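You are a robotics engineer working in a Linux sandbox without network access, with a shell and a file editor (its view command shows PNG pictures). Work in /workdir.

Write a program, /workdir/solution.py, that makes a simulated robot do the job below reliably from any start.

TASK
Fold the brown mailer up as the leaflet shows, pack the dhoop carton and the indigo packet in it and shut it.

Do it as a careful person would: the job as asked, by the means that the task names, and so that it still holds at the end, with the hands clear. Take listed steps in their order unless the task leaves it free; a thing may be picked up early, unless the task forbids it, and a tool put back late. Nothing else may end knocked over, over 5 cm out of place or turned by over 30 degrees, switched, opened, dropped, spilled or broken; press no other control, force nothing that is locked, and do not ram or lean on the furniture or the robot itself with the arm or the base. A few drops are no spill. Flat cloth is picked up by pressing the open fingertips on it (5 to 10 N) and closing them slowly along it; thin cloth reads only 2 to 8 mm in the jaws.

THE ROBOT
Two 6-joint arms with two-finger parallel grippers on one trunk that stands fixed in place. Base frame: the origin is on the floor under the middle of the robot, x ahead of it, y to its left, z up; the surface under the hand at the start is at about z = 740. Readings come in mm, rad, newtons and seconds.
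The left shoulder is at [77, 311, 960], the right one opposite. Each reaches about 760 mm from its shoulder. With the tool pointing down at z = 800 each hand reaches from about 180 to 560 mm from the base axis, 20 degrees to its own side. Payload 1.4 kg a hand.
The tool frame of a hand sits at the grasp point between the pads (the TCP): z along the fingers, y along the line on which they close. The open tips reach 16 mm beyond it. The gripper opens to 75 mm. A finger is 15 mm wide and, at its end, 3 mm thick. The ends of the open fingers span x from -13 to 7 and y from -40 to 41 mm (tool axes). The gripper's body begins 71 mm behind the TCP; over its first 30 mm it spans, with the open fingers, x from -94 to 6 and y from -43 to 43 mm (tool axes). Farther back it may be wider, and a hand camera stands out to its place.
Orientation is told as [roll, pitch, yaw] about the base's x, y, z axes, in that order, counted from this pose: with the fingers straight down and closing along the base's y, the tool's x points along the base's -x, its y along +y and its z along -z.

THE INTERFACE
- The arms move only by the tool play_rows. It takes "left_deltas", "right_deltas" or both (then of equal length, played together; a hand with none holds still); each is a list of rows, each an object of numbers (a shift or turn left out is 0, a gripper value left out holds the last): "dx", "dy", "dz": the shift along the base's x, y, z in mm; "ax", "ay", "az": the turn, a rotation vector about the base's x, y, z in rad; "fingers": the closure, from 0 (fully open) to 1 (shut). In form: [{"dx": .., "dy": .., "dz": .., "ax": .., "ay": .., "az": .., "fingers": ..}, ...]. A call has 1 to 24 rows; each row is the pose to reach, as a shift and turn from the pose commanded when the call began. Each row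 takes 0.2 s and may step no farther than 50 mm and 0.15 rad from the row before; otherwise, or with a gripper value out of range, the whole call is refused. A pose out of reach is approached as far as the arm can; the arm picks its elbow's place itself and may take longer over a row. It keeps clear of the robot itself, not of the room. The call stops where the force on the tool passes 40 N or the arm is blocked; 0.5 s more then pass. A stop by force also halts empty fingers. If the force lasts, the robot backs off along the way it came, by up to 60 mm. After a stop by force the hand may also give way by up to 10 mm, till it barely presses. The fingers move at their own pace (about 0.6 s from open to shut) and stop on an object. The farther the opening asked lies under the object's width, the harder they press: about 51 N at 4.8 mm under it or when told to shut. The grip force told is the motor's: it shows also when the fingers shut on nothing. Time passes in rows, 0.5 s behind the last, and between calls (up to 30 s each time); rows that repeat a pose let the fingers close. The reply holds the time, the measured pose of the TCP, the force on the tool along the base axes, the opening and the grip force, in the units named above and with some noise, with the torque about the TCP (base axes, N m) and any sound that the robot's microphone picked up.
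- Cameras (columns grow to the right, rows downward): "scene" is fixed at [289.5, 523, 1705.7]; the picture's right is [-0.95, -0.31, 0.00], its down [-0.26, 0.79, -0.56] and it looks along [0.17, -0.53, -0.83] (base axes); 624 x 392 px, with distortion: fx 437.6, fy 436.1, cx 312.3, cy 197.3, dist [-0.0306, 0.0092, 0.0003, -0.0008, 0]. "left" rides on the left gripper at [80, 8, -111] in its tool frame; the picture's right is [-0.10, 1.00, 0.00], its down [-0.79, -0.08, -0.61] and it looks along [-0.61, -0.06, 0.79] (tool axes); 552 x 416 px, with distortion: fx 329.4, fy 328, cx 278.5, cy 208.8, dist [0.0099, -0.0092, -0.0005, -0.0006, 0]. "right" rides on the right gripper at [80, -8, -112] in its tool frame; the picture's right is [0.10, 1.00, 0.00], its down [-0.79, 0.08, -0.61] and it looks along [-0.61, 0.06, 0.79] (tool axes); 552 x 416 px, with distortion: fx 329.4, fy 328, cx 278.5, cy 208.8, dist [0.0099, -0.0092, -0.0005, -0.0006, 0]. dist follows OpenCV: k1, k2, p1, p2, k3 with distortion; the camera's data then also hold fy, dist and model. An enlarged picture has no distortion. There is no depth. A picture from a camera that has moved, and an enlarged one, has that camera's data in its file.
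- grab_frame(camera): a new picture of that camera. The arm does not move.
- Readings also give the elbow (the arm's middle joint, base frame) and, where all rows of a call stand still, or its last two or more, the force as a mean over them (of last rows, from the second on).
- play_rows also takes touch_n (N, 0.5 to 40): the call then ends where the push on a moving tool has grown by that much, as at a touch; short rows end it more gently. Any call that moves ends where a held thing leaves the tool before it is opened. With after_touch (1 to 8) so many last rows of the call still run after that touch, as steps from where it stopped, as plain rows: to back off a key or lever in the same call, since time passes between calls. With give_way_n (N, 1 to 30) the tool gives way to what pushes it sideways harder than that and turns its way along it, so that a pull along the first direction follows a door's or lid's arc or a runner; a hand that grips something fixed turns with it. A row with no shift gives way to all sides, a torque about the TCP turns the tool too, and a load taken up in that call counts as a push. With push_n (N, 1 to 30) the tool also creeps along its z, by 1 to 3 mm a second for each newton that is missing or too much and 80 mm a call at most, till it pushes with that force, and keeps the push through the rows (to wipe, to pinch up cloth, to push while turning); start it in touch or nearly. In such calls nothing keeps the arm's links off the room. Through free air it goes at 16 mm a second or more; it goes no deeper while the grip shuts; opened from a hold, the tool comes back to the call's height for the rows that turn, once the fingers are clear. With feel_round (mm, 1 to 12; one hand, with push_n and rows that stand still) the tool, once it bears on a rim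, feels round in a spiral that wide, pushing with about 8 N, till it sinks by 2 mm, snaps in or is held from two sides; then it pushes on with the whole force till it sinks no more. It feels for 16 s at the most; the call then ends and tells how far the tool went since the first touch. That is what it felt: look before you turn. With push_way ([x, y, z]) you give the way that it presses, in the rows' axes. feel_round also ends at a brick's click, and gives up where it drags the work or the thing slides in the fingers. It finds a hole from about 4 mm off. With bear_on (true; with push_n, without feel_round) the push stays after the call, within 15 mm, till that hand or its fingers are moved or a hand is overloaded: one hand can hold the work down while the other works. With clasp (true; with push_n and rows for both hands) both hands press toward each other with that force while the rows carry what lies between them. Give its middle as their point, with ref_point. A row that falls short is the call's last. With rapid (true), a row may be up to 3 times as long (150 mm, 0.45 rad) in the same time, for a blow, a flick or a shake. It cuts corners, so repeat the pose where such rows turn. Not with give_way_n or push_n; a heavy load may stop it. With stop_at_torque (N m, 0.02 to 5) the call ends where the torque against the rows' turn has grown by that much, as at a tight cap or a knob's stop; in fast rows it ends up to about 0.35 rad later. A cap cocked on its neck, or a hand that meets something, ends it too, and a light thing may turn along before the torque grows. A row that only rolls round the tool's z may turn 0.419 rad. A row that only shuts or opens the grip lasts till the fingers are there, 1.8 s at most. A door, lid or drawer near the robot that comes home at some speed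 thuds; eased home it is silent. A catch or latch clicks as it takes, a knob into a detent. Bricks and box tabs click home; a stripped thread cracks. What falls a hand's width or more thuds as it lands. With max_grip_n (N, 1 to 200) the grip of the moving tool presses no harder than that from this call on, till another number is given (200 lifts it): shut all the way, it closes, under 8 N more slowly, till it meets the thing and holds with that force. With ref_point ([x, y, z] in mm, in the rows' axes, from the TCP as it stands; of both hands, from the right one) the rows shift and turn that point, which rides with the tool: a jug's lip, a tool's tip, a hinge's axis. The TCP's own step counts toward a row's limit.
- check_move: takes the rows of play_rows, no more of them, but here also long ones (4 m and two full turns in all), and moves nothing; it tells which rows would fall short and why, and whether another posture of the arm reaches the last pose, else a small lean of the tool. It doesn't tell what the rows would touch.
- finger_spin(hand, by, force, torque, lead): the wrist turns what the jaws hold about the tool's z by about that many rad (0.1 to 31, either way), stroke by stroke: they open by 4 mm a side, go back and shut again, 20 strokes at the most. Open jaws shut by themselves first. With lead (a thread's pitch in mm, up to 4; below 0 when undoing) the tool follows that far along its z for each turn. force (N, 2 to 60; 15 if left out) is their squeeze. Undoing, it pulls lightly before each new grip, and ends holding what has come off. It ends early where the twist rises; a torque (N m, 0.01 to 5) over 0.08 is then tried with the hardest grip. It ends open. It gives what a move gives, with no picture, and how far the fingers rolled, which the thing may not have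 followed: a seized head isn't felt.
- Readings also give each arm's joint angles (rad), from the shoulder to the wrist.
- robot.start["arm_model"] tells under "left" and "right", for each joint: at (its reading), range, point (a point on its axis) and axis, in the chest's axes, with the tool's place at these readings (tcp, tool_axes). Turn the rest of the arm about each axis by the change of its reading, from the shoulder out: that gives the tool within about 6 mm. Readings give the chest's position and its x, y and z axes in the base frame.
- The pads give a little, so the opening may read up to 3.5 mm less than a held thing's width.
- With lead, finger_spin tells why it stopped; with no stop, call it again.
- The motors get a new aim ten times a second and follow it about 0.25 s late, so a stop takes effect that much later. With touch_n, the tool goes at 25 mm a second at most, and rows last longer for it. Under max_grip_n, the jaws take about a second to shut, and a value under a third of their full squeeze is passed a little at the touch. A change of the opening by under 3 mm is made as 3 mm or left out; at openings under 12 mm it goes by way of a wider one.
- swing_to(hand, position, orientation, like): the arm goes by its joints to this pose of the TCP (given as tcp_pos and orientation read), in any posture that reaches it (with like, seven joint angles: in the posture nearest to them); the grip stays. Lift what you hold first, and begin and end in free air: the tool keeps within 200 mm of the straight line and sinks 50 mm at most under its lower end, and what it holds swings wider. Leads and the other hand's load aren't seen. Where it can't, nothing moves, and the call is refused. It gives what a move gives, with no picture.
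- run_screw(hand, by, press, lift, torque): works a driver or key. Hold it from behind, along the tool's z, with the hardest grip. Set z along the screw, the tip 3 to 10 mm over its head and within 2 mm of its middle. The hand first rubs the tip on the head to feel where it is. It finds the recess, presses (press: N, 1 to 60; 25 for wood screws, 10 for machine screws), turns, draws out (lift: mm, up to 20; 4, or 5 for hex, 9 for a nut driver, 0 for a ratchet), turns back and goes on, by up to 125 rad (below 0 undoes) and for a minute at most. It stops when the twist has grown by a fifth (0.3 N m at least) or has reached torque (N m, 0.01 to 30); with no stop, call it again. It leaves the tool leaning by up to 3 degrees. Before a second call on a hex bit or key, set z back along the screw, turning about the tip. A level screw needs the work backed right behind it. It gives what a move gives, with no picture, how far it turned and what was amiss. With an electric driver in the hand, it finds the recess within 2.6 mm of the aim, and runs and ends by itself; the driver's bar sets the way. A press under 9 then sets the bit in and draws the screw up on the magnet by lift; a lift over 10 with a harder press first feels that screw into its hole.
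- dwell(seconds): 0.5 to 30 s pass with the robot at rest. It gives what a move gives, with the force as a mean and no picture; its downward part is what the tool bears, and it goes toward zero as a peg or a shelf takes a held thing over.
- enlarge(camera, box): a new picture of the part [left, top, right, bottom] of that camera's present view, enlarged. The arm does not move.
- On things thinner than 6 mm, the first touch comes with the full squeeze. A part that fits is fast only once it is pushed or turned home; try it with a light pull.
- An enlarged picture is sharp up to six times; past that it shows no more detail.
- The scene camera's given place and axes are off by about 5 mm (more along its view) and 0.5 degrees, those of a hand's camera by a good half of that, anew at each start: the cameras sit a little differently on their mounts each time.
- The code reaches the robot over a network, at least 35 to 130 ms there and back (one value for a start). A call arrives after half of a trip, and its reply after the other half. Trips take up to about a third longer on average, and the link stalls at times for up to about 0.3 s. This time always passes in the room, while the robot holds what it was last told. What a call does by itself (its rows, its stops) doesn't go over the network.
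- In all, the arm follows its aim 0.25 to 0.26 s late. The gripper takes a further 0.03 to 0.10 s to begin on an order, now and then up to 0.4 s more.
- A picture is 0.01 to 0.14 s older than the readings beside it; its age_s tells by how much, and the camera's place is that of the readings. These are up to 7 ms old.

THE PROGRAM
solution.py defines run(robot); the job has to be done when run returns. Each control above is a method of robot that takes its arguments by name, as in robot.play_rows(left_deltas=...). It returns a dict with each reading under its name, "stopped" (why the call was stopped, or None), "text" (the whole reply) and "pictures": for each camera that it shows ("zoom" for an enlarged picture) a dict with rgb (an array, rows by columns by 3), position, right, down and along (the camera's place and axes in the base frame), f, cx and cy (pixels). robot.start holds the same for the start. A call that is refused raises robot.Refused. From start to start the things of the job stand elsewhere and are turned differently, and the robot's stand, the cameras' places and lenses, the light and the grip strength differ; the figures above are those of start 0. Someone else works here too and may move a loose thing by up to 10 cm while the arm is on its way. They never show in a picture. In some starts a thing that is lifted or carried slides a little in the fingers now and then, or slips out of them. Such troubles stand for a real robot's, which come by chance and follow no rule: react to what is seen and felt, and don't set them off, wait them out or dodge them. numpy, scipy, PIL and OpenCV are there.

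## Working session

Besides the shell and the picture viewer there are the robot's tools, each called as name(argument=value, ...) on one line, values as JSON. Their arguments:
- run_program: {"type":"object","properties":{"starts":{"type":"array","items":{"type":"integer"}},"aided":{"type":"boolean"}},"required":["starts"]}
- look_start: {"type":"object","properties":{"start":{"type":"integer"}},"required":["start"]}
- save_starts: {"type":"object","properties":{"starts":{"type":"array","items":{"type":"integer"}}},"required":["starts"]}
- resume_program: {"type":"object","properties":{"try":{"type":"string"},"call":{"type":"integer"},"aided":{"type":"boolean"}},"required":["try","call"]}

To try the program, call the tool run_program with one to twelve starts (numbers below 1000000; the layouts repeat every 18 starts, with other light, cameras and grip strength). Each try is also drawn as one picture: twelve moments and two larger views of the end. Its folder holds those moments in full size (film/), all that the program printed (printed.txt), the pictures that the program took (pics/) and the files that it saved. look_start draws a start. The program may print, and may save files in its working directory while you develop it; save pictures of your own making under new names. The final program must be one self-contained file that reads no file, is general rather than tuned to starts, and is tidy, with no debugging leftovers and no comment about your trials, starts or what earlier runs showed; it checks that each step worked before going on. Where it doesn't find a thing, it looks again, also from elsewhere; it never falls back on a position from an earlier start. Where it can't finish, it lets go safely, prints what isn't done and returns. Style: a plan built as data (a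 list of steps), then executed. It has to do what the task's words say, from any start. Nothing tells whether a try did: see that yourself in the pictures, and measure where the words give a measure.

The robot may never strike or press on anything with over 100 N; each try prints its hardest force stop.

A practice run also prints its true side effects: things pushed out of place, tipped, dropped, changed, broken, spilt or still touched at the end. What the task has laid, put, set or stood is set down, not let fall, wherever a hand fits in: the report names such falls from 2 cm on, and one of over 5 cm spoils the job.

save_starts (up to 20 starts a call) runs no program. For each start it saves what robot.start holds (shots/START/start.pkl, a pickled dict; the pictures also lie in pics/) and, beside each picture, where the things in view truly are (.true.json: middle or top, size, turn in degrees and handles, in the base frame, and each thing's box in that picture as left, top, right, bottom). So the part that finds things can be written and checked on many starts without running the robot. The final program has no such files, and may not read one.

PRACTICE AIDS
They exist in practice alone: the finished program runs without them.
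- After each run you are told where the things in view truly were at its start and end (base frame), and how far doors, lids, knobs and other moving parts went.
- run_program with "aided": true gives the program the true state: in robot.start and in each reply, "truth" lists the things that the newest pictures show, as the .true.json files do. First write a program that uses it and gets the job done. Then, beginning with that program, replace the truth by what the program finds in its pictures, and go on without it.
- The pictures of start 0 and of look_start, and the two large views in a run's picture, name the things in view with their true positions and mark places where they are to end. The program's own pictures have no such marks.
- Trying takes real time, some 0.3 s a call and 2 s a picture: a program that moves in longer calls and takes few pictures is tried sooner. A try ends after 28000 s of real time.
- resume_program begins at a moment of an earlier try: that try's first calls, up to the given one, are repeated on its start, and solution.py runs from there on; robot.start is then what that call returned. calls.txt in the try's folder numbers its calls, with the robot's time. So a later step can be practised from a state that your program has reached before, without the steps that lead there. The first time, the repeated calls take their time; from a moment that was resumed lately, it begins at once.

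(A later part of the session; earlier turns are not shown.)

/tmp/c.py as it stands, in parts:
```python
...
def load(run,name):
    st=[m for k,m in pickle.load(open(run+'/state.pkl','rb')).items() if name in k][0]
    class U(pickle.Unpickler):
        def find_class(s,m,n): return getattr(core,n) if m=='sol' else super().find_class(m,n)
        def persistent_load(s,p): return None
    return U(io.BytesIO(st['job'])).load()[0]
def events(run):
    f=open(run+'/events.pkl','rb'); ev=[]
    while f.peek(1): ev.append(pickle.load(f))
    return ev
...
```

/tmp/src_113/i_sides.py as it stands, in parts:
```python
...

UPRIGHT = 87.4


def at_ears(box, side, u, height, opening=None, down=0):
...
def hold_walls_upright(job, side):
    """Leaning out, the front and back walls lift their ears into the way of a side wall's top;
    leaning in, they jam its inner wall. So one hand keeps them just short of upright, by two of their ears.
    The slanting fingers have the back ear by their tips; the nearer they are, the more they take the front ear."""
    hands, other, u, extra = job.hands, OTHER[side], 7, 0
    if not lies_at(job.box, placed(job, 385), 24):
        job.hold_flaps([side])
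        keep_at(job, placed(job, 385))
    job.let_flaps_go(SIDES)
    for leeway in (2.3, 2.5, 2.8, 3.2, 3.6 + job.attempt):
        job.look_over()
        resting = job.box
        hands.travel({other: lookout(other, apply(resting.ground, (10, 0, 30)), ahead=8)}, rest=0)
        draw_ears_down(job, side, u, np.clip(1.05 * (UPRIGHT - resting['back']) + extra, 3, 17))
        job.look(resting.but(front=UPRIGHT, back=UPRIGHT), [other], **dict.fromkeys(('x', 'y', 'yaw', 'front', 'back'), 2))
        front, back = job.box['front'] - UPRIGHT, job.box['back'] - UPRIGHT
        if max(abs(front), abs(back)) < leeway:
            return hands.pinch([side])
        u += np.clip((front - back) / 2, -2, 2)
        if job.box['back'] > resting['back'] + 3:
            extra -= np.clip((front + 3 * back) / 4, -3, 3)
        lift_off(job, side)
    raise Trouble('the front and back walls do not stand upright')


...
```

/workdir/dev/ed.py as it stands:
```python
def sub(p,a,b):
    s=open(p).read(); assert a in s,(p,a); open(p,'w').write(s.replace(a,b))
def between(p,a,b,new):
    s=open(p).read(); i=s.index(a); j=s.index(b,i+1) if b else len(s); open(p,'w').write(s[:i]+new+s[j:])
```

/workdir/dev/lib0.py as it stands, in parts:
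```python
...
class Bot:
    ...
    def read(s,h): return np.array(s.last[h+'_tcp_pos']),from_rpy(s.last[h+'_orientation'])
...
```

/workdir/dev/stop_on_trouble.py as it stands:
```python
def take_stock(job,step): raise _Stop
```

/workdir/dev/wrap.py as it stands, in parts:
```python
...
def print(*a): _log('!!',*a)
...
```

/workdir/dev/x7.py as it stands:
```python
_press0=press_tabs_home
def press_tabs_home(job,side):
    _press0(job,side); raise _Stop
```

```bash
cd /workdir && cat src/k_lid.py
```

```text
# ---------------------------------------------------------------------------------------------------
# Steps: the lid
# ---------------------------------------------------------------------------------------------------

WING_SWEEP = ((0, 55, 1), (20, 55, 3.5), (45, 55, 3.5), (70, 55, 3), (95, 55, 3), (120, 52, 3),
              (140, 38, 2), (160, 24, 1))      # angle, opening, force
RAISED, ENTERED = 40, 67                      # the lid's angle as the tuck flap is bent, and once that is in


def on_lid(box, side, s, v, off=0):
    """The point `s` from the lid's crease and `v` to a side, `off` the lid toward its inside."""
    return box.point('lid', LID_U + s, SIDES[side] * v, HALF_CARD + off)


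def along_lid(box, side, slant=74, skew=0):
    """The tool's turn in the plane of the lid, pointing in from a side; `skew` eases the wrist."""
    return box.axes('lid') @ pointing((-cos(slant), -sin(slant) * SIDES[side], -sin(skew)), -X)


def standing(box, angle):
    """The mailer with its lid at an angle from the table."""
    return box.but(lid=angle - box['back'])


def by_lid_edge(box, opening=0, force=(0, 0, 0)):
    return Aim(on_lid(box, 'right', 68, 84), along_lid(box, 'right'), opening, force)


def by_folded_wing(box, side, force=(0, 0, 0)):
    return Aim(on_lid(box, side, 58, 56, 1.5), along_lid(box, side), 0, force, TIP * Z)


def behind_wing(box, side, angle, opening, force=0, gap=0):
    """The tip of the finger that is on the lid's inside, on the outside of a wing."""
    wing, turn = f'{side}_wing', along_lid(box, side)
    box = box.but(**{wing: angle})
    return Aim(box.point(wing, LID_U + 58, SIDES[side] * (WING_V + 35), -1 - gap), turn, opening,
               force * box.axes(wing)[:, 2], (0, np.sign(turn[:, 1] @ box.axes('lid')[:, 2]) * (opening / 2 + 1), TIP))


def aside(box, side, aim):
    """An aim drawn back from the lid."""
    return replace(aim.backed(55), turn=along_lid(box, side, skew=10))


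def come_beside_lid(job):
    box = standing(job.box, max(88, job.box['back'] + job.box['lid']))
    job.hands.travel({side: over(box, (10, 250 * sign, 240), hand_turn(side, 35, 10)) for side, sign in SIDES.items()}, rest=0)
    job.hands.travel({side: Aim(on_lid(box, side, 90, 205), along_lid(box, side, 62, 10), 60) for side in SIDES})


def bring_to_middle(job):
    hold_wall(job, 'left')
    job.carry(way_between(job.box, placed(job, 395, y=0))[1:], down=1, step=12)
    lift_off(job, 'left')
    job.look_over()


def in_the_middle(job):
    return lies_at(job.box, placed(job, 395, y=0), 21)


def raise_lid(job):
    """The right hand grips the lid across the crease of its wing, and stands it up."""
    hands, box = job.hands, job.box
    angle = box['back'] + box['lid']
    meeting = by_lid_edge(standing(box, angle + 3), 60)
    hands.move({'right': [aside(standing(box, max(angle, 82)), 'right', meeting.backed(17)),
                          replace(meeting, turn=along_lid(standing(box, max(angle, 72)), 'right', skew=4))]})
    angles = np.linspace(max(angle, 64), 94, 4)
    hands.move({'right': [by_lid_edge(standing(box, angles[0]))]}, rest=3)
    hands.check_grip(['right'])
    hands.move({'right': [by_lid_edge(standing(box, each), force=-Z) for each in angles[1:]]})
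    job.box = standing(box, 94)


def pinch_wings(job, sides, holder=None):
    """Sweeps wings over and pinches them to the lid. The push on a single one is taken up by the other hand."""
    hands, box = job.hands, job.box
    first = max(0, min(box[f'{side}_wing'] for side in sides) - 5)
    behind = {side: behind_wing(box, side, first, 55, gap=15) for side in sides}
    hands.move({side: [aside(box, side, aim), aim] for side, aim in behind.items()})
    sweeps = {side: [behind_wing(box, side, *each) for each in WING_SWEEP if each[0] >= first] for side in sides}
    if holder:
        sweeps[OTHER[sides[0]]] = [holder.pushing(holder.force - 0.6 * aim.force, aim.point) for aim in sweeps[sides[0]]]
    hands.move(sweeps, step=9)
    hands.move({side: [by_folded_wing(box, side)] for side in sides}, rest=4)
    hands.check_grip(sides, 3.2, 10)
    job.box = box.but(**{f'{side}_wing': 172 for side in sides})


def fold_wings(job):
    """Folds both wings flat onto the lid. The left hand keeps its pinch, and with it the lid."""
    hands = job.hands
    job.look_over()
    if job.box['lid'] < 0 and not in_the_middle(job):
        bring_to_middle(job)
    come_beside_lid(job)
    if job.box['right_wing'] > 45:
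        pinch_wings(job, list(SIDES))
    else:
        raise_lid(job)
        pinch_wings(job, ['left'], by_lid_edge(job.box, force=-0.5 * Z))
        hands.move({'right': [by_lid_edge(job.box, AJAR)]}, rest=2)
        hands.move({'right': [aside(job.box, 'right', by_lid_edge(job.box, AJAR).backed(35))]})
        pinch_wings(job, ['right'], by_folded_wing(job.box, 'left', 0 * Z))
    hands.wait(SETTING_TIME)
    leaving = [behind_wing(job.box, 'right', *each) for each in ((150, 40), (125, 55), (100, 60), (100, 60, 0, 20))]
    hands.move({'right': leaving + [aside(job.box, 'right', leaving[-1])]}, step=15)
    job.box = job.box.but(right_wing=103)
    job.note_hold('left')


def behind_flap(box, lid, flap, reach=47, force=0, gap=0):
    """The right fingertips on the outside of the tuck flap, `reach` from its crease."""
    box = box.but(lid=lid, flap=flap)
    ahead = np.interp(lid + min(flap, 115), (40, 150, 175), (15, 45, 60))
    return Aim(box.point('flap', FLAP_U + reach, 10, HALF_CARD - 5 - gap),
               box.ground[:3, :3] @ hand_turn('right', 25, ahead), 0, force * box.axes('flap')[:, 2], TIP * Z)


def on_top(box, lid, s, force=0, gap=0):
    """The right fingertips on the outside of the lid."""
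    box = box.but(lid=lid)
    return Aim(on_lid(box, 'right', s, 5, -2 - gap), box.ground[:3, :3] @ hand_turn('right', 15, 15), 0,
               force * (box.axes('lid')[:, 2] - Z) / 2, TIP * Z)


def tuck_flap_in(job):
    """The right hand bends the tuck flap against the wings, and keeps it there as the left lowers the lid."""
    hands, box = job.hands, job.box
    hold = np.linalg.inv(box.frame('lid')) @ hands.tool('left')

    def push(*path):
        sweep = [behind_flap(box, *each) for each in path]
        tools = [box.but(lid=each[0]).frame('lid') @ hold for each in path]
        hands.move({'right': sweep, 'left': [Aim(tool[:3, 3], tool[:3, :3], 0).pushing(-2 * Z - aim.force, aim.point)
                                             for tool, aim in zip(tools, sweep)]}, step=12)

    def flap_felt():
        s, _, off = apply(hold @ np.linalg.inv(hands.tool('left')) @ hands.tool('right'), TIP * Z)
        return np.degrees(np.arctan2(off - HALF_CARD, s - FLAP_U)) + 6

    lid, flap, force = box['lid'], box['flap'], 3.5
    hands.travel({'right': behind_flap(box, lid, flap, 70, gap=35).shifted(-100 * Y)}, rest=0)
    hands.move({'right': [behind_flap(box, lid, flap, gap=gap) for gap in (25, 8)]}, rest=2)
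    hands.insist('right', behind_flap(box, lid, flap, gap=8))
    for _ in range(20):
        push((lid, flap + 14, 47 - flap / 25, force))
        before, flap = flap, flap_felt()
        force = min(force + 1, 8) if flap < before + 5 else 3.5
        if flap > 103:
            break
    else:
        raise Trouble('the tuck flap does not bend')
    push((lid, 125, 42, 6.5))
    push((50, 128, 40, 7))
    push((56, 128, 38, 7), (60, 128, 36, 7))
    push((64, 122, 32, 6), (ENTERED + 1, 112, 28, 4))
    push((ENTERED + 1, 100, 28, 0, 15), (ENTERED + 1, 100, -65, 0, 35))
    entered = box.but(lid=ENTERED, flap=101)
    job.look_over(entered, sides=['right'], others=[entered.but(flap=60), entered.but(lid=58)])


def shut_lid(job):
    """The left hand brings the lid down by its folded wing. Once the flap is in, the right hand takes over."""
    hands = job.hands
    if 'left' not in job.holds:
        fold_wings(job)
    for _ in range(3):
        box = placed(job, 450, y=0, lid=RAISED, flap=min(job.box['flap'], 60))
        hands.move({'left': [by_folded_wing(each, 'left', -2 * Z) for each in way_between(job.box.but(lid=RAISED), box)[2:]],
                    'right': [over(box, (-20, -230, 220), hand_turn('right', 35, 10), contact=TIP * Z)] * 3}, step=25)
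        job.look_over(box, sides=['right'], flap=20, lid=5)
        tuck_flap_in(job)
        if job.box['flap'] > 85 and job.box['lid'] > ENTERED - 5:
            break
    else:
        raise Trouble('the tuck flap does not go in')
    box, lid = job.box, job.box['lid']
    hands.travel({'right': on_top(box, lid, 26, gap=50)}, rest=0)
    hands.move({'right': [on_top(box, lid, 26, gap=12)]}, step=15, rest=0)
    hands.move({'right': [on_top(box, lid, 26, 7)]}, step=6)
    del job.holds['left']
    hands.move({'left': [hands.here('left')]}, step=10)
    leaving = hands.here('left', 22)
    leaving = Aim(apply(leaving.pose, TIP * Z), about(box.ground[:3, 0], 12) @ leaving.turn, 22, contact=TIP * Z)
    hands.move({'left': [leaving]}, step=5, rest=2)
    hands.move({'left': [leaving.backed(70), over(box, (0, 220, 150), hand_turn('left', 50, 20), contact=TIP * Z)]}, step=12)
    for lid, force in ((75, 11), (83, 15), (90, 20)):
        hands.move({'right': [on_top(box, lid, 26, force)]}, step=6)
    hands.move({'right': [on_top(box, 90, 26, gap=25), on_top(box, 90, 92, gap=25)]}, step=20, rest=0)
    hands.move({'right': [on_top(box, 90, 92), on_top(box, 90, 92, 10)]}, step=6, rest=3)
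    hands.move({'right': [on_top(box, 90, 92, gap=5), on_top(box, 90, 92, gap=80)]}, step=20)
    shut = box.but(lid=90, flap=90, left_wing=100, right_wing=100)
    job.look_over(shut, others=[shut.but(lid=70, flap=100), shut.but(lid=54, flap=60)])
```

```bash
cd /workdir && ./ev 103_start38 296 312 right; echo; ./ev 113_start112 268 284 right
```

```text
296 t574.8 r [379,-89,779] F[-2,-1,3] w22.6 g1 
297 t575.7 r [379,-89,781] F[-2,-3,6] w20.2 g32 
298 t576.9 r [380,-87,775] F[-3,-2,4] w24.3 g2 
299 t578.8 r [380,-92,775] F[0,-1,5] w8.5 g58 
300 t580.1 r [380,-91,775] F[0,0,2] w16.6 g1 
301 t582.1 r [403,-91,757] F[-2,1,1] w16.9 g2 
302 t583.8 r [404,-93,757] F[-2,-1,2] w8.5 g58 
303 t585.4 r [404,-93,757] F[-2,0,1] w9.2 g9 
304 t587.3 r [404,-94,753] F[-5,-2,10] w9.4 g7 
305 t588.9 r [403,-91,751] F[-4,-4,15] w9.6 g8 
306 t590.2 r [403,-91,750] F[-4,-7,21] w9.8 g10 
307 t591.5 r [403,-88,750] F[-4,-10,25] w9.8 g9 
308 t594.7 r [407,-92,753] F[-2,1,0] w9.4 g7 
309 t595.6 r [407,-93,753] F[-1,1,0] w9.4 g8 
310 t597.0 r [407,-93,753] F[-1,1,0] w9.3 g7 
311 t598.7 r [408,-93,753] F[0,1,0] w9.3 g7 
312 t599.9 r [407,-94,753] F[0,0,1] w9.3 g6 

268 t573.6 r [387,-84,783] F[-1,-1,2] w23.8 g1 
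269 t574.7 r [387,-84,784] F[-4,-2,4] w20.2 g31 
270 t575.9 r [387,-81,776] F[-5,-2,6] w24.5 g2 
271 t577.7 r [388,-87,777] F[0,1,4] w8.6 g41 
272 t579.0 r [386,-88,773] F[1,0,2] w16.7 g0 
273 t581.0 r [420,-87,770] F[1,0,0] w16.7 g0 
274 t582.8 r [419,-87,770] F[0,0,0] w8.5 g50 
275 t584.5 r [420,-88,770] F[0,0,0] w9.4 g9 
276 t586.5 r [418,-86,768] F[-1,-1,8] w9.4 g9 
277 t588.2 r [417,-85,766] F[-2,-5,16] w9.4 g5 
278 t589.6 r [416,-84,765] F[-2,-6,20] w9.5 g5 
279 t591.0 r [416,-83,765] F[-1,-9,23] w9.7 g6 
280 t592.4 r [415,-83,764] F[-2,-12,27] w10.1 g8 
281 t595.9 r [419,-88,769] F[2,1,-2] w9.4 g5 
282 t597.0 r [419,-88,769] F[2,2,-3] w9.4 g4 
283 t598.4 r [419,-88,769] F[2,1,-2] w9.4 g5 
284 t600.2 r [419,-88,769] F[1,2,-3] w9.4 g5 
```

```bash
cd /workdir && cat src/h_walls.py | sed -n 95,200p
```

```text
    job.carry([placed(job, x - 1.6 * angle, pitch=angle, back=angle) for angle in np.linspace(0, 66, 8)], down=3)
    job.hands.wait(10)
    job.carry([placed(job, x - nearer, pitch=angle, back=angle) for nearer, angle in ((65, 56), (20, 52))], down=1.5)


def fold_front_wall(job):
    """The right hand offers the front wall to the left, which folds it till its ears meet the side walls."""
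    hands = job.hands

    def by_wall(box, opening=0, down=0):
        return by_faces(box, 'front', (-FLOOR_U - 54, 36), (cos(36), -sin(36)), Y[:2], opening, down)

    def tipped(front):
        pitch = max(0, (45 + 7 * cramped(job)) * (1 - front / 88))
        return placed(job, 338, front=front, pitch=pitch, back=max(pitch, 30))

    hold_for_tipping(job, ['right'])
    job.carry([tipped(job.box['front'])], down=1)
    job.let_flaps_go(['left'])
    hands.move({'left': [by_wall(job.box, 52).backed(70), by_wall(job.box, 52)]})
    hands.pinch(['left'])
    shapes = [tipped(front) for front in np.linspace(job.box['front'], 88, 5)]
    hands.move({'left': [by_wall(box, down=2.5) for box in shapes], 'right': [job.held(box, 'right', 2) for box in shapes]})
    box = job.box = shapes[-1]
    hands.move({'left': [by_wall(box.but(front=front), down=2.5) for front in (105, 125, 141)]})
    hands.wait(SETTING_TIME)
    hands.move({'left': [by_wall(box.but(front=front), down=1) for front in (120, 100, 84)]}, rest=0)
    hands.set_jaws(['left'], AJAR)
    hands.move({'left': [by_wall(box.but(front=84), AJAR).backed(70)]})
    job.look_over(box.but(front=82))


def fold_back_wall(job):
    """The left hand folds the back wall by the lid, which it also bends back out of the way."""
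    hands = job.hands

    def by_wing(box, opening=0, back=0):
        aim = by_faces(box, 'left_wing', (180, 104 + back), (-cos(62), -sin(62)), (-1, 0), opening)
        if opening:     # open jaws come in steeper than the lid stands, to keep the wrist off the table
            aim.turn = about(box.ground[:3, 1], min(0, box['back'] + box['lid'] - box['pitch'] - 77)) @ aim.turn
        return aim

    def shaped(back, lid, pitch=0):
        """`lid` counts from the table."""
        return placed(job, 385, back=back, lid=lid - back + pitch, pitch=pitch)

    def pressing(back, lid, down):
        box = shaped(back, lid)
        return by_wing(box).pushing(-down * Z, box.point('back', LID_U, 70, 0))

    hold_for_tipping(job, ['right'])
    back, tip = job.box['back'], min(0, job.box['back'] + job.box['lid'] - 68)
    job.carry([placed(job, 385)], step=12)
    hands.travel({'left': over(job.box, (0, 220, 220), hand_turn('left', 30, 0, -40), 71, contact=(0, 0, TIP))})
    job.carry([placed(job, 385, pitch=pitch) for pitch in (tip / 2, tip)], down=1, step=20)
    hands.move({'left': [by_wing(job.box, 71, back=62), by_wing(job.box, 71)]})
    hands.move({'left': [by_wing(job.box)]})
    hands.check_grip(['left'])
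    shapes = [shaped(back + (max(back, 76) - back) * share, 68 + 16 * share, tip * (1 - share))
              for share in np.linspace(0, 1, 4)]
    hands.move({'left': [replace(by_wing(box), force=-0.5 * Z) for box in shapes],
                'right': [job.held(box, 'right', 1) for box in shapes]})
    job.box = shapes[-1]
    job.let_flaps_go(['right'])
    hands.move({'left': [replace(by_wing(shaped(back, lid)), force=-down * Z)
                         for back, lid, down in ((90, 99, 1.5), (105, 113, 2.5), (120, 123, 3))]})
    hands.move({'left': [pressing(*each) for each in ((132, 130, 5), (141, 132, 9), (141, 120, 14), (141, 105, 15),
                                                      (141, 88, 15), (141, 70, 15))]}, step=15)
    hands.wait(SETTING_TIME)
    hands.move({'left': [pressing(*each) for each in ((141, 85, 8), (120, 75, 3), (100, 70, 1), (90, 70, 0))]})
    clear = by_wing(shaped(90, 70), WIDEST, back=70)
    hands.move({'left': [by_wing(shaped(90, 70), WIDEST)] * 2 + [clear, clear.shifted(vec(-50, 25, 70))]}, step=20)
    job.look_over(shaped(80, 44).but(left_back_ear=-8, right_back_ear=-8), others=[shaped(30, 75)])


def fold_ear(job, side, wall):
    """Swings an ear in by its faces, while the other hand holds the mailer."""
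    hands, sign, ear = job.hands, SIDES[side], f'{side}_{wall}_ear'
    spot, along, across = {'back': ((FLOOR_U + 47, 126 * sign), (-cos(35), -sin(35) * sign), (0, sign)),
                           'front': ((-FLOOR_U - 48, 126 * sign), (1, 0), (0, -sign))}[wall]

    def by_ear(angle, opening=0, upright=88):
        return by_faces(job.box.but(**{ear: angle, wall: upright}), ear, spot, along, across, opening)

    if OTHER[side] not in job.holds:
        job.hold_flaps([OTHER[side]])
        job.let_flaps_go([side])
        job.look_over()
    keep_at(job, placed(job, 385))
    first, resting = max(job.box[ear], 0 if wall == 'back' else 12), job.box[wall] + 3     # the wrist turns no farther
    meeting = replace(by_ear(first, 30 if wall == 'back' else 40, resting), point=by_ear(job.box[ear], 0, resting).point)
    hands.travel({side: meeting.backed(75)})
    hands.move({side: [meeting]}, step=25)
    hands.move({side: [by_ear(first)]})
    hands.check_grip([side])
    hands.move({side: [by_ear(angle) for angle in np.linspace(first, 146, 8)]})
    hands.wait(SETTING_TIME)
    hands.move({side: [by_ear(115), by_ear(88, upright=resting)]}, rest=0)
    hands.set_jaws([side], 30)
    hands.move({side: [by_ear(88, 30, resting).backed(70)]})
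    job.look_over(job.box.but(**{ear: 86}))
```

```bash
cd /workdir && python3 - <<'E'
import sys; sys.path.insert(0,'dev')
from ed import *
sub('src/i_sides.py','UPRIGHT = 87.4\n','UPRIGHT = 87.4\nSEEN_UPRIGHT = 88.2      # the thickness of its top edge makes a wall look steeper than it is\n')
sub('src/i_sides.py','(2.3, 2.5, 2.8, 3.2, 3.6 + job.attempt):','(1.9, 2.1, 2.3, 2.9, 3.3 + job.attempt):')
sub('src/i_sides.py',"job.box['front'] - UPRIGHT, job.box['back'] - UPRIGHT","job.box['front'] - SEEN_UPRIGHT, job.box['back'] - SEEN_UPRIGHT")
sub('src/i_sides.py',"u += np.clip((front - back) / 2, -2, 2)","u += np.clip((front - back) / 3, -1.5, 1.5)")
E
sed -n '/== fold the left side/,/== fold the right side/p' runs/113_start111/log.txt | cut -c1-210; ./ev 113_start111 176 188; sed -n '/== fold the left side/,/!!/p' runs/111_start44/log.txt | cut -c1-210 | tail -4;  ./ev 111_start44 190 201 left
```

```text
== fold the left side wall call 160 t=372 real 860
 look 165 fold_side/hold_walls_upright q0.83 n740 err[1.1 -2.2 0.6] 391,4,-0 y3.4 p-0 r0 F=83 L=-38(+3) lfe=87 lbe=86 li=36(+6) rfe=87 rbe=86 ri=34
 look 175 fold_side/hold_walls_upright q0.88 n291 err[1.4 -1.2 0.5] 394,3,-0 y1.7 p0 r-0 F=86 B=88 L=-38(+3) lfe=87 lbe=86 rfe=86 rbe=86 rt=2 ri=34
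 look 187 fold_side/raise_outer_wall q0.79 n333 err[1.6 -2.3 0.3] 394,3,0 y1.7 p-0 r0 F=86 B=88 L=-38(+4) li=35 rfe=86 rbe=86 rt=2 ri=34(+4)
!! fold the left side wall: the left hand holds 0.0 mm
 look 212 take_stock q0.83 n658 err[1.8 0.2 0.4] 398,-8,0 y1.0 p0 r0 F=83 L=-38(+4) lfe=87 lbe=87 lo=52 lt=53(-16) li=33(+21) rfe=87 rbe=86
 look 215 fold_side/hold_walls_upright q0.77 n620 err[1.4 -0.8 0.3] 398,-8,0 y1.0 p0 r0 F=83 L=-38(+4) lfe=87 lbe=87 lo=52 lt=53(-4) li=33(+26) rfe=87 rbe=86(-3)
 look 225 fold_side/hold_walls_upright q0.85 n277 err[2.4 -1.7 0.5] 401,-7,0 y-0.7 p0 r0 F=88 B=87 L=-38(+4) lfe=87 lt=53(-8) li=33(+23) rfe=84 rbe=85 ro=0(+3) rt=2 ri=34(-3)
  >> 237 press/play_once heard: click, click
 look 254 fold_side q0.88 n758 err[2.0 0.4 0.1] 403,-8,-0 y-0.7 p-0 r0 F=88 L=-38(+3) lfe=90(-4) lbe=90(-4) lo=90 lt=90 li=90 rfe=86 rbe=86
== fold the right side wall call 254 t=539 real 1259
176 t400.4 l [308,91,933] F[1,0,0] w75.1 g0 r [393,-80,768] F[-2,-1,9] w2.3 g57 
177 t403.0 l [386,236,828] F[-1,-1,0] w38.0 g0 r [393,-80,768] F[-2,-1,10] w2.3 g57 
178 t404.8 l [390,195,773] F[0,0,0] w38.0 g0 r [393,-80,768] F[-3,-2,10] w2.3 g57 
179 t406.7 l [390,179,781] F[-1,2,1] w2.0 g57 r [393,-79,768] F[-2,-1,10] w2.3 g56 
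180 t410.1 l [389,73,855] F[0,3,4] w2.0 g57 r [393,-79,768] F[-2,-2,10] w2.3 g57 
181 t415.7 l [389,73,855] F[-1,3,4] w2.0 g57 r [393,-79,768] F[-2,-1,9] w2.3 g57 
182 t417.1 l [391,146,837] F[5,-2,0] w2.0 g57 r [393,-79,768] F[-2,-2,12] w2.3 g57 
183 t418.4 l [391,146,836] F[0,0,0] w51.6 g0 r [393,-79,768] F[-3,-1,10] w2.3 g57 
184 t419.6 l [383,157,887] F[0,0,-1] w51.6 g0 r [393,-79,768] F[-2,-1,9] w2.3 g57 
185 t421.4 l [365,93,947] F[1,1,0] w74.5 g0 r [393,-79,768] F[-1,0,10] w2.3 g57 
188 t424.1 l [376,226,895] F[2,0,0] w51.6 g0 r [393,-79,768] F[-2,-2,10] w2.3 g57 
 look 180 fold_side/hold_walls_upright q0.85 n775 err[-0.8 0.5 0.3] 389,6,-0 y2.8 p-0 r0 F=83 L=-39(+4) lfe=86 lbe=86 li=35(+6) rfe=87 rbe=86 ri=33
 look 189 fold_side/hold_walls_upright q0.86 n322 err[-1.0 -0.2 0.4] 391,7,-0 y1.5 p-0 r-0 F=86 B=87 L=-39(+4) lfe=86 lbe=86(+3) rfe=88 rbe=88(-4) rt=2 ri=33
 look 201 fold_side/raise_outer_wall q0.80 n306 err[-1.6 -0.9 -0.3] 391,7,-0 y1.6 p-0 r-0 F=86 B=87 L=-39(+4) li=34 rfe=88(-5) rbe=88(-3) rt=2 ri=33(+4)
!! fold the left side wall: the left hand holds 0.0 mm
190 t439.3 l [307,105,925] F[1,0,0] w75.0 g0 
191 t442.0 l [380,241,823] F[-1,0,0] w37.9 g0 
192 t443.8 l [384,203,768] F[0,0,1] w37.9 g0 
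193 t445.8 l [384,188,777] F[0,1,3] w2.1 g56 
194 t449.1 l [387,92,854] F[-1,4,3] w2.1 g56 
195 t454.7 l [387,92,854] F[-1,3,4] w2.1 g56 
196 t456.1 l [386,160,832] F[4,-2,-1] w1.9 g56 
197 t457.6 l [384,158,832] F[0,-1,0] w51.8 g0 
198 t458.9 l [378,169,883] F[0,-1,-1] w51.8 g0 
199 t460.7 l [359,105,946] F[-1,0,-1] w74.8 g0 
```

```bash
cd /workdir && ./ev 113_start111 188 210 left; echo; ./ev 113_start112 198 222 left;  grep "raise_outer_wall q" runs/11[13]*/log.txt | cut -c6-20,24-200 | sed 's/fold_side.raise_outer_wall//; s/L=[^ ]* //; s/ [lr][fb]e=[^ ]*//g' | cut -c1-150 | head -50
```

```text
188 t424.1 l [376,226,895] F[2,0,0] w51.6 g0 
189 t426.1 l [382,182,794] F[2,0,0] w51.6 g0 
190 t428.2 l [380,119,817] F[0,1,-1] w51.6 g0 
191 t429.8 l [382,117,816] F[0,7,7] w51.6 g0 
192 t431.2 l [382,116,815] F[1,8,11] w51.6 g0 
193 t432.4 l [382,116,814] F[-2,10,14] w51.6 g0 
194 t433.5 l [382,116,813] F[0,9,18] w51.6 g1 
195 t434.7 l [382,117,813] F[-2,10,21] w51.9 g1 
196 t437.7 l [384,110,817] F[0,11,10] w51.3 g0 
197 t438.8 l [386,102,817] F[-2,12,11] w51.3 g0 
198 t440.2 l [386,90,818] F[-4,12,15] w40.0 g0 
199 t441.4 l [386,84,821] F[-4,14,22] w31.6 g0 
200 t442.6 l [385,78,824] F[-5,12,25] w23.2 g0 
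201 t443.5 l [384,73,826] F[-4,6,27] w17.1 g0 
202 t444.7 l [384,73,824] F[-6,6,28] w20.6 g0 
203 t446.5 l [386,62,826] F[-5,4,28] w0.0 g44 
204 t448.4 l [386,62,832] F[1,1,5] w0.0 g43 
205 t449.8 l [386,62,833] F[0,0,5] w24.1 g0 
206 t452.6 l [367,67,1000] F[-5,4,-5] w24.1 g0 
207 t454.1 l [367,67,1001] F[0,1,-2] w24.1 g0 
208 t455.5 l [367,67,1001] F[-1,1,-1] w24.1 g0 
209 t458.1 l [367,67,1001] F[-1,0,-1] w24.1 g0 
210 t460.6 l [362,90,950] F[0,1,-1] w74.8 g0 

198 t447.8 l [377,181,780] F[1,2,1] w2.2 g50 
199 t451.1 l [381,87,855] F[5,-1,4] w2.2 g50 
200 t456.7 l [381,86,854] F[0,3,4] w2.2 g50 
201 t458.2 l [379,150,834] F[8,-1,0] w2.2 g50 
202 t460.0 l [379,151,833] F[1,0,0] w52.4 g0 
203 t461.3 l [372,161,885] F[0,0,-2] w52.4 g0 
204 t463.1 l [359,97,950] F[-2,1,0] w75.1 g0 
207 t466.0 l [362,226,894] F[2,0,0] w52.0 g0 
208 t468.1 l [367,183,792] F[0,1,-4] w52.0 g0 
209 t470.3 l [369,124,817] F[-1,1,0] w51.8 g0 
210 t472.0 l [368,117,815] F[0,4,7] w52.0 g0 
211 t473.4 l [368,116,813] F[-2,6,11] w52.0 g0 
212 t474.7 l [369,112,809] F[-1,4,11] w52.4 g2 
213 t476.0 l [369,109,799] F[2,0,6] w52.4 g2 
214 t477.2 l [370,109,795] F[0,-2,7] w52.4 g2 
215 t480.1 l [369,96,807] F[2,1,0] w52.0 g0 
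216 t481.3 l [369,90,806] F[-5,1,1] w49.1 g0 
217 t482.7 l [370,85,798] F[-1,1,2] w39.1 g0 
218 t484.4 l [370,84,790] F[-1,1,2] w32.9 g0 
219 t485.7 l [370,84,783] F[-1,1,2] w24.1 g0 
220 t486.8 l [370,84,784] F[-2,3,5] w20.3 g31 
221 t488.0 l [371,82,777] F[-2,1,4] w24.7 g2 
222 t489.7 l [371,87,776] F[-2,2,5] w8.5 g50 
111_start41/logt: look 226  q0.82 n359 err[-1.7 -0.7 -0.2] 392,6,-0 y0.6 p-0 r-0 F=86 B=88 li=34 ri=34(+3)
111_start42/logt: look 235  q0.83 n356 err[0.2 -0.7 -0.4] 386,-35,-0 y1.8 p0 r-0 F=88 B=89 li=34 ri=34
111_start42/logt: look 284  q0.80 n341 err[0.6 -1.8 0.2] 386,-32,-0 y1.1 p0 r0 F=88(-3) B=89 lo=90 lt=90(-6) li=91(-11) ri=33(+20)
111_start43/logt: look 205  q0.84 n404 err[0.3 -1.6 -0.2] 384,-10,0 y1.0 p0 r0 F=87 B=87 li=35(-3) ri=34(+3)
111_start43/logt: look 257  q0.84 n386 err[1.0 -0.3 -0.4] 386,-6,0 y0.5 p0 r0 F=88 B=88 lo=90 lt=90(+4) li=91(-4) ri=33
111_start44/logt: look 201  q0.80 n306 err[-1.6 -0.9 -0.3] 391,7,-0 y1.6 p-0 r-0 F=86 B=87 li=34 rt=2 ri=33(+4)
111_start44/logt: look 283  q0.85 n472 err[1.1 0.1 0.6] 396,-0,0 y-0.5 p0 r0 F=88 B=88 lw=-1(-4) lo=90 lt=90 li=90(-3) rt=2 ri=33
111_start45/logt: look 256  q0.83 n392 err[-2.0 -0.6 -0.1] 385,1,0 y2.8 p-0 r-0 F=85 B=88 lt=2 li=32 rt=2 ri=32(+4)
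111_start45/logt: look 305  q0.94 n438 err[2.3 2.9 -0.0] 384,3,-0 y2.7 p0 r0 F=88 B=88 lo=90 lt=89 li=91(-3) rt=2 ri=32(+4)
111_start51/logt: look 204  q0.81 n351 err[0.3 -0.1 0.2] 388,4,-0 y1.2 p0 r-0 F=87 B=87 li=34 rt=2 ri=35(+3)
111_start51/logt: look 253  q0.89 n430 err[-1.7 0.3 0.4] 387,7,-0 y1.0 p-0 r0 F=88 B=88 lo=90 lt=90 li=91(-3) ri=35
111_start55/logt: look 220  q0.81 n312 err[-2.0 0.2 -0.3] 391,7,-0 y1.6 p0 r-0 F=84 B=88 lt=2 li=33 rt=3(-3) ri=32(+4)
111_start55/logt: look 270  q0.82 n420 err[-4.4 1.1 0.5] 397,8,0 y-1.1 p0 r0 F=88 B=88 lo=90 lt=89 li=91(-4) rt=3(-3) ri=32(+3)
111_start57/logt: look 187  q0.81 n371 err[0.7 -0.5 -0.1] 392,5,0 y2.7 p0 r-0 F=86 B=88 li=37(-4) rt=2 ri=34(+3)
111_start57/logt: look 237  q0.89 n409 err[-1.7 -0.6 0.7] 391,10,0 y1.6 p0 r0 F=88 B=88 lo=90 lt=90 li=90(-4) rt=2 ri=34
111_start58/logt: look 208  q0.84 n323 err[-1.3 0.2 -0.3] 386,6,-0 y1.6 p0 r-0 F=84 B=87 lt=2 li=32(+3) rt=2 ri=33(+4)
111_start58/logt: look 258  q0.91 n361 err[0.9 0.2 0.4] 388,11,-0 y0.5 p0 r0 F=88 B=88 lo=90 lt=89 li=92(-5) rt=2 ri=34(+3)
113_start106/loxt: look 227  q0.86 n397 err[-1.5 -0.7 0.3] 392,-2,0 y2.4 p0 r-0 F=88 B=87 li=31 rt=2 ri=34(+4)
113_start106/loxt: look 278  q0.85 n446 err[1.5 -1.6 0.4] 397,3,-0 y1.1 p-0 r0 F=88 B=88 lo=90(+34) lt=90(+3) li=91(-4) ri=34
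113_start107/loxt: look 265  q0.81 n321 err[0.3 -1.5 -0.1] 388,1,0 y1.6 p-0 r-0 F=86 B=89 lw=-1(-3) lt=2 li=35 rt=4(-4) ri=34(+4)
113_start107/loxt: look 314  q0.87 n415 err[2.4 -0.7 0.3] 388,5,0 y1.6 p0 r0 F=88 B=89 lw=-1(-3) lo=90 lt=89 li=91(-5) rt=4(-4) ri=34(+5)
113_start108/loxt: look 227  q0.86 n408 err[-1.0 0.1 -0.5] 388,-9,-0 y1.8 p0 r-0 F=87 B=85 li=34 ri=32(+3)
113_start108/loxt: look 276  q0.89 n388 err[1.8 3.1 -0.3] 388,-5,0 y1.7 p0 r0 F=88 B=88 lo=90 lt=89 li=91(-5) ri=33(+3)
113_start109/loxt: look 208  q0.89 n439 err[-2.1 -0.2 -0.0] 388,2,-0 y1.2 p0 r0 F=87 B=88 lt=2 li=35(-3) rt=2 ri=32(+4)
113_start109/loxt: look 257  q0.90 n438 err[0.2 -0.2 0.3] 389,5,-0 y0.4 p0 r0 F=88 B=88 lo=90(+3) lt=90 li=91(-5) ri=33(+4)
113_start110/loxt: look 250  q0.77 n301 err[-2.2 -0.7 -0.2] 393,7,0 y0.0 p0 r-0 F=83 B=89 lw=-1(-5) li=35 ri=38
113_start110/loxt: look 299  q0.87 n443 err[0.2 -0.8 0.5] 392,12,0 y-1.1 p0 r-0 F=88 B=89 lw=-1(-5) lo=90 lt=86 li=94 ri=38
113_start111/loxt: look 187  q0.79 n333 err[1.6 -2.3 0.3] 394,3,0 y1.7 p-0 r0 F=86 B=88 li=35 rt=2 ri=34(+4)
113_start111/loxt: look 268  q0.87 n429 err[2.1 -0.6 0.6] 402,-6,0 y-1.3 p0 r0 F=88 B=88 lo=90 lt=90 li=91(-3) rt=2 ri=34(+5)
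113_start112/loxt: look 206  q0.87 n333 err[-1.8 0.2 -0.2] 388,-1,-0 y3.4 p0 r-0 F=86 B=88 lt=2 li=34 rt=2 ri=33(+4)
113_start112/loxt: look 255  q0.94 n404 err[1.1 -0.5 0.5] 389,3,0 y2.9 p0 r0 F=88 B=88 lo=90 lt=90 li=91 ri=33(+4)
113_start113/loxt: look 224  q0.88 n388 err[-2.3 0.2 -0.1] 392,4,-0 y1.0 p0 r-0 F=85 B=87 li=36(-3) ri=34(+3)
113_start113/loxt: look 273  q0.91 n425 err[1.1 0.3 0.3] 391,10,0 y1.1 p0 r0 F=88 B=88 lo=90(-3) lt=90 li=91(-4) ri=35(+4)
113_start118/loxt: look 219  q0.73 n333 err[-2.1 -2.2 -0.7] 393,-41,-0 y1.6 p-0 r-0 F=83 B=87 li=34 ri=34(+3)
113_start118/loxt: look 268  q0.78 n403 err[0.7 -2.2 -0.2] 395,-41,-0 y1.7 p0 r-0 F=88 B=88 lo=90(-3) lt=86(+4) li=95 ri=33
113_start119/loxt: look 203  q0.78 n365 err[-1.6 0.7 -0.5] 388,-49,-0 y2.4 p0 r-0 F=83(+3) B=89 lt=2 li=33 rt=2 ri=34(+3)
113_start119/loxt: look 253  q0.89 n351 err[-0.6 -0.1 0.1] 391,-46,0 y1.2 p0 r0 F=88 B=89 lo=90 lt=82(+7) li=99(-9) rt=2 ri=34(+3)
113_start121/loxt: look 206  q0.90 n429 err[-1.9 1.3 -0.1] 385,7,0 y1.2 p0 r0 F=88 B=88 li=34(-3) ri=34(+4)
113_start121/loxt: look 255  q0.76 n391 err[-0.8 1.9 0.4] 385,11,-0 y0.6 p0 r0 F=88 B=88 lo=90 lt=90(+3) li=91(-5) ri=34
113_start122/loxt: look 207  q0.83 n314 err[-0.5 -0.1 -0.1] 389,5,-0 y2.2 p0 r-0 F=85 B=86 li=32 rt=2 ri=33(+4)
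113_start122/loxt: look 256  q0.88 n434 err[1.3 -0.4 0.5] 390,10,-0 y0.4 p0 r0 F=88 B=88 lo=90 lt=90 li=91(-3) rt=2 ri=34(+5)
```

```bash
cd /workdir && cp -r src /tmp/src_new && cp /tmp/src_113/i_sides.py src/ && ./b "runs/113_start111:fold the left side wall@187" spy=2 moves=1 +dev/x7.py +dev/stop_on_trouble.py; cp /tmp/src_new/i_sides.py src/; rm -r /tmp/src_new
```

```text
resume runs/113_start111 187 fold the left side wall
```

resume_program(try="runs/113_start111", call=187, aided=true)

```text
start 111: the program ran to its end; ended at 447 s after 32 calls; force stops 0; side effects: order box is still touched; order box right front ear is still touched; order box right back ear is still touched; order box left roll is still touched; picture: runs/115_start111/film.png
truly, at the start (base frame, mm): brown mailer middle [452.0, 93.0, 741.0], turned -66.0 degrees; dhoop carton middle [499.0, 363.0, 749.0], turned -39.0 degrees; brown mailer inside top [455.0, 94.0, 743.0], turned -66.0 degrees; indigo packet middle [536.0, -344.0, 751.0], turned -102.0 degrees; brown mailer left inner wall middle [371.0, 273.0, 741.0], turned to 0.0 degrees (shut 90.0, open 0.0); brown mailer left wall top middle [386.0, 241.0, 741.0], turned to 0.0 degrees (shut 90.0, open 0.0); brown mailer left outer wall middle [400.0, 208.0, 741.0], turned to -0.0 degrees (shut 90.0, open 0.0); brown mailer left front ear middle [325.0, 162.0, 741.0], turned to -0.0 degrees (shut 90.0, open 0.0); brown mailer left back ear middle [485.0, 234.0, 741.0], turned to 0.0 degrees (shut 90.0, open 0.0)
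truly, at the end (base frame, mm): brown mailer middle [398.0, -9.0, 741.0], turned -89.0 degrees; dhoop carton middle [499.0, 363.0, 749.0], turned -39.0 degrees; indigo packet middle [536.0, -344.0, 751.0], turned -102.0 degrees; brown mailer left wall top middle [397.0, 80.0, 806.0], turned to 94.0 degrees (shut 90.0, open 0.0); brown mailer right front ear middle [366.0, -100.0, 775.0], turned to 88.2 degrees (shut 90.0, open 0.0); brown mailer right back ear middle [432.0, -99.0, 774.0], turned to 88.6 degrees (shut 90.0, open 0.0); brown mailer right outer wall middle [400.0, -135.0, 742.0], turned to 0.0 degrees (shut 90.0, open 0.0); brown mailer left inner wall middle [397.0, 49.0, 790.0], turned to 25.1 degrees (shut 90.0, open 0.0); brown mailer left outer wall middle [397.0, 84.0, 774.0], turned to 90.5 degrees (shut 90.0, open 0.0); brown mailer left front ear middle [363.0, 78.0, 775.0], turned to 94.7 degrees (shut 90.0, open 0.0); brown mailer left back ear middle [430.0, 81.0, 774.0], turned to 91.6 degrees (shut 90.0, open 0.0); brown mailer right wall top middle [401.0, -171.0, 742.0], turned to 1.8 degrees (shut 90.0, open 0.0); brown mailer right inner wall middle [402.0, -200.0, 760.0], turned to 33.5 degrees (shut 90.0, open 0.0); brown mailer front wall middle [339.0, -10.0, 774.0], turned to 85.4 degrees (shut 90.0, open 0.0); brown mailer back wall middle [456.0, -8.0, 774.0], turned to 87.8 degrees (shut 90.0, open 0.0); brown mailer left lid wing middle [492.0, 98.0, 848.0], turned to -1.3 degrees (shut 90.0, open 0.0)
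truly, parts that move: brown mailer left inner wall turns from 90 (shut) to 0 (open) degrees: 0 at the start, 0 to 63.2 on the way, 25.1 at the end; brown mailer left wall top turns from 90 (shut) to 0 (open) degrees: 0 at the start, -1.1 to 94 on the way, 94 at the end; brown mailer left outer wall turns from 90 (shut) to 0 (open) degrees: -0 at the start, -5.6 to 91.1 on the way, 90.5 at the end; brown mailer left front ear turns from 90 (shut) to 0 (open) degrees: -0 at the start, -5.2 to 145.3 on the way, 94.7 at the end; brown mailer left back ear turns from 90 (shut) to 0 (open) degrees: 0 at the start, -13.4 to 145.1 on the way, 91.6 at the end; brown mailer front wall turns from 90 (shut) to 0 (open) degrees: 0 at the start, -1.3 to 138.5 on the way, 85.4 at the end; brown mailer back wall turns from 90 (shut) to 0 (open) degrees: -0 at the start, -0.3 to 142.5 on the way, 87.8 at the end; brown mailer right front ear turns from 90 (shut) to 0 (open) degrees: -0 at the start, -5.2 to 145.3 on the way, 88.2 at the end
```

```bash
cd /workdir && d=$(ls -d runs/*|tail -1); sed -n '/live after/,$p' $d/log.txt | sed 's/fold_side.roll_inner_wall//; s/ r[fb]e=[^ ]*//g; s/ r[ti]=[^ ]*//g; s/L=[^ ]* //' | cut -c1-150 | paste - - | sed 's/  */ /g' | cut -c1-220 | head -20
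```

```text
-- live after call 187	 spy 395,3,0 y1.7 p-0 r0 F=86 B=88 lo=44 li=35
 mv 189 l [-9, 218, 140] e [-1, -2, 0] F [2, 0, 0] w51.6 g0	 spy 395,3,0 y1.7 p0 r0 F=86 B=88 lfe=87 lbe=87 lo=44 li=35
 mv 191 l [-6, 175, 39] e [-1, 0, 0] F [3, 0, -1] w51.6 g0	 spy 395,3,0 y1.7 p0 r0 F=86 B=88 lfe=90 lbe=90 lo=90 li=35
 mv 193 l [-8, 116, 61] e [-2, 4, -5] F [0, 2, 0] w51.6 g0	 spy 395,3,-0 y1.7 p0 r-0 F=86 B=88 lfe=91 lbe=90 lo=90 lt=5 li=35
 mv 195 l [-6, 115, 59] e [9, 7, 11] F [1, 7, 7] w51.6 g0	 spy 395,3,-1 y1.7 p0 r-0 F=86 B=88 lfe=92 lbe=93 lo=90 lt=7 li=35
 mv 197 l [-6, 115, 58] e [16, 3, 21] F [4, 10, 10] w51.6 g0	 spy 395,3,-1 y1.7 p0 r-0 F=86 B=88 lfe=94 lbe=97 lo=91 lt=8 li=35
 mv 199 l [-7, 115, 57] e [18, -1, 29] F [0, 9, 15] w51.6 g0	 spy 395,3,-0 y1.7 p0 r-0 F=86 B=88 lfe=96 lbe=100 lo=91 lt=8 li=35
 mv 201 l [-7, 114, 56] e [18, -5, 35] F [-2, 10, 17] w51.6 g1	 spy 395,3,-0 y1.7 p0 r-0 F=86 B=88 lfe=98 lbe=105 lo=91 lt=10 li=35
 mv 203 l [-7, 115, 56] e [19, -11, 41] F [-1, 10, 20] w51.9 g1	 spy 396,-0,-0 y1.3 p0 r-0 F=86 B=88 lfe=100 lbe=108 lo=91 lt=12 li=35
 mv 205 l [-5, 109, 59] e [2, 21, 5] F [-2, 12, 7] w51.3 g0	 spy 398,-9,-0 y1.1 p-0 r-0 F=85 B=88 lfe=101 lbe=112 lo=91 lt=14 li=35
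 mv 207 l [-2, 101, 59] e [5, 21, 9] F [-2, 13, 11] w51.3 g0	 spy 398,-9,-0 y1.0 p0 r-0 F=85 B=88 lfe=102 lbe=114 lo=91 lt=76 li=32
 mv 209 l [-3, 91, 59] e [7, 11, 22] F [-3, 12, 16] w40.0 g0	 spy 398,-9,-0 y1.0 p0 r-0 F=85 B=88 lfe=101 lbe=113 lo=91 lt=84 li=22
 mv 211 l [-3, 88, 61] e [7, 7, 34] F [-4, 12, 20] w31.6 g0	 spy 398,-9,-0 y1.0 p0 r-0 F=85 B=88 lfe=101 lbe=112 lo=91 lt=88 li=15
 mv 213 l [-4, 85, 63] e [8, 0, 43] F [-5, 10, 24] w23.5 g0	 spy 398,-9,-0 y1.0 p0 r-0 F=85 B=88 lfe=100 lbe=112 lo=91 lt=90 li=12
 mv 215 l [-4, 83, 65] e [8, -8, 48] F [-5, 7, 26] w17.1 g0	 spy 398,-9,-0 y1.0 p0 r-0 F=85 B=88 lfe=100 lbe=112 lo=91 lt=90 li=10
 mv 217 l [-4, 85, 64] e [4, -4, 53] F [-6, 6, 28] w20.9 g0	 spy 399,-9,-0 y1.0 p0 r-0 F=85 B=88 lfe=95 lbe=92 lo=90 lt=94 li=25
 mv 219 l [-1, 74, 65] e [6, -15, 54] F [-7, 5, 28] w0.0 g44	!! fold the left side wall: the left hand holds 0.0 mm
stopped	end real 71
```

```bash
cd /workdir && cat > dev/sink.py <<'E'
import sys,glob,pickle,re,numpy as np
for d in sorted(sum((glob.glob(f'runs/{n}*') for n in sys.argv[1:]),[])):
    ev={}; f=open(d+'/events.pkl','rb')
    while f.peek(1):
        c,k,v=pickle.load(f)
        if isinstance(v,dict) and 'text' in v: ev[c]=v
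    out=[]
    L=open(d+'/log.txt').read()
    r=re.search(r'== fold the right side wall call (\d+)',L); r=int(r[1]) if r else 9999
    for m in re.finditer(r'look (\d+) fold_side/raise_outer_wall',L):
        c=int(m[1]); h='left' if c<r else 'right'
        cs=[k for k in sorted(ev) if k>c][2:8]
        z=np.array([ev[k][h+'_tcp_pos'][2] for k in cs]); out.append(h[0]+str((z[0]-z[1:]).round().astype(int).tolist()).replace(' ',''))
    print(d[5:],*out)
E
python3 dev/sink.py 103 111 113
```

```text
103_start36 l[2,3,6,16,19] r[2,3,4,7,16]
103_start37
103_start38 l[3,5,9,20,23] r[2,3,12,23,24]
103_start39
103_start40
103_start50 l[2,3,6,15,20] r[2,3,4,10,20]
103_start64 l[2,4,5,12,21] r[3,4,6,12,23]
103_start65 l[3,5,8,15,21] r[2,4,5,8,17]
111_start41 l[2,3,5,13,21]
111_start42 l[2,4,8,18,22] r[3,4,5,10,18]
111_start43 l[2,3,8,16,21] r[1,2,3,6,12]
111_start44 l[1,2,2,3,3] r[1,3,4,10,20]
111_start45 l[2,3,5,13,20] r[1,2,4,12,21]
111_start51 l[2,3,4,9,20] r[2,3,7,17,22]
111_start55 l[1,2,3,8,10] r[2,3,4,8,20]
111_start57 l[2,3,4,5,9] r[3,5,7,12,19]
111_start58 l[1,2,4,8,11] r[1,2,3,6,18]
113_start106 l[1,3,4,12,12] r[2,3,4,5,10]
113_start107 l[2,4,7,16,22] r[2,3,4,10,19]
113_start108 l[1,2,5,17,22] r[0,2,3,8,19]
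113_start109 l[1,2,4,8,13] r[2,3,4,13,22]
113_start110 l[2,3,4,12,22] r[2,3,7,18,22]
113_start111 l[2,2,3,4,4] r[2,3,4,5,8]
113_start112 l[2,4,8,18,22] r[2,3,4,8,20]
113_start113 l[2,3,4,6,16] r[2,3,4,4,12]
113_start118 l[3,4,9,19,24] r[2,3,4,5,8]
113_start119 l[5,7,10,19,23] r[2,4,5,7,14]
113_start121 l[2,3,4,5,16] r[2,3,4,11,19]
113_start122 l[2,4,7,17,23] r[2,3,4,7,21]
```

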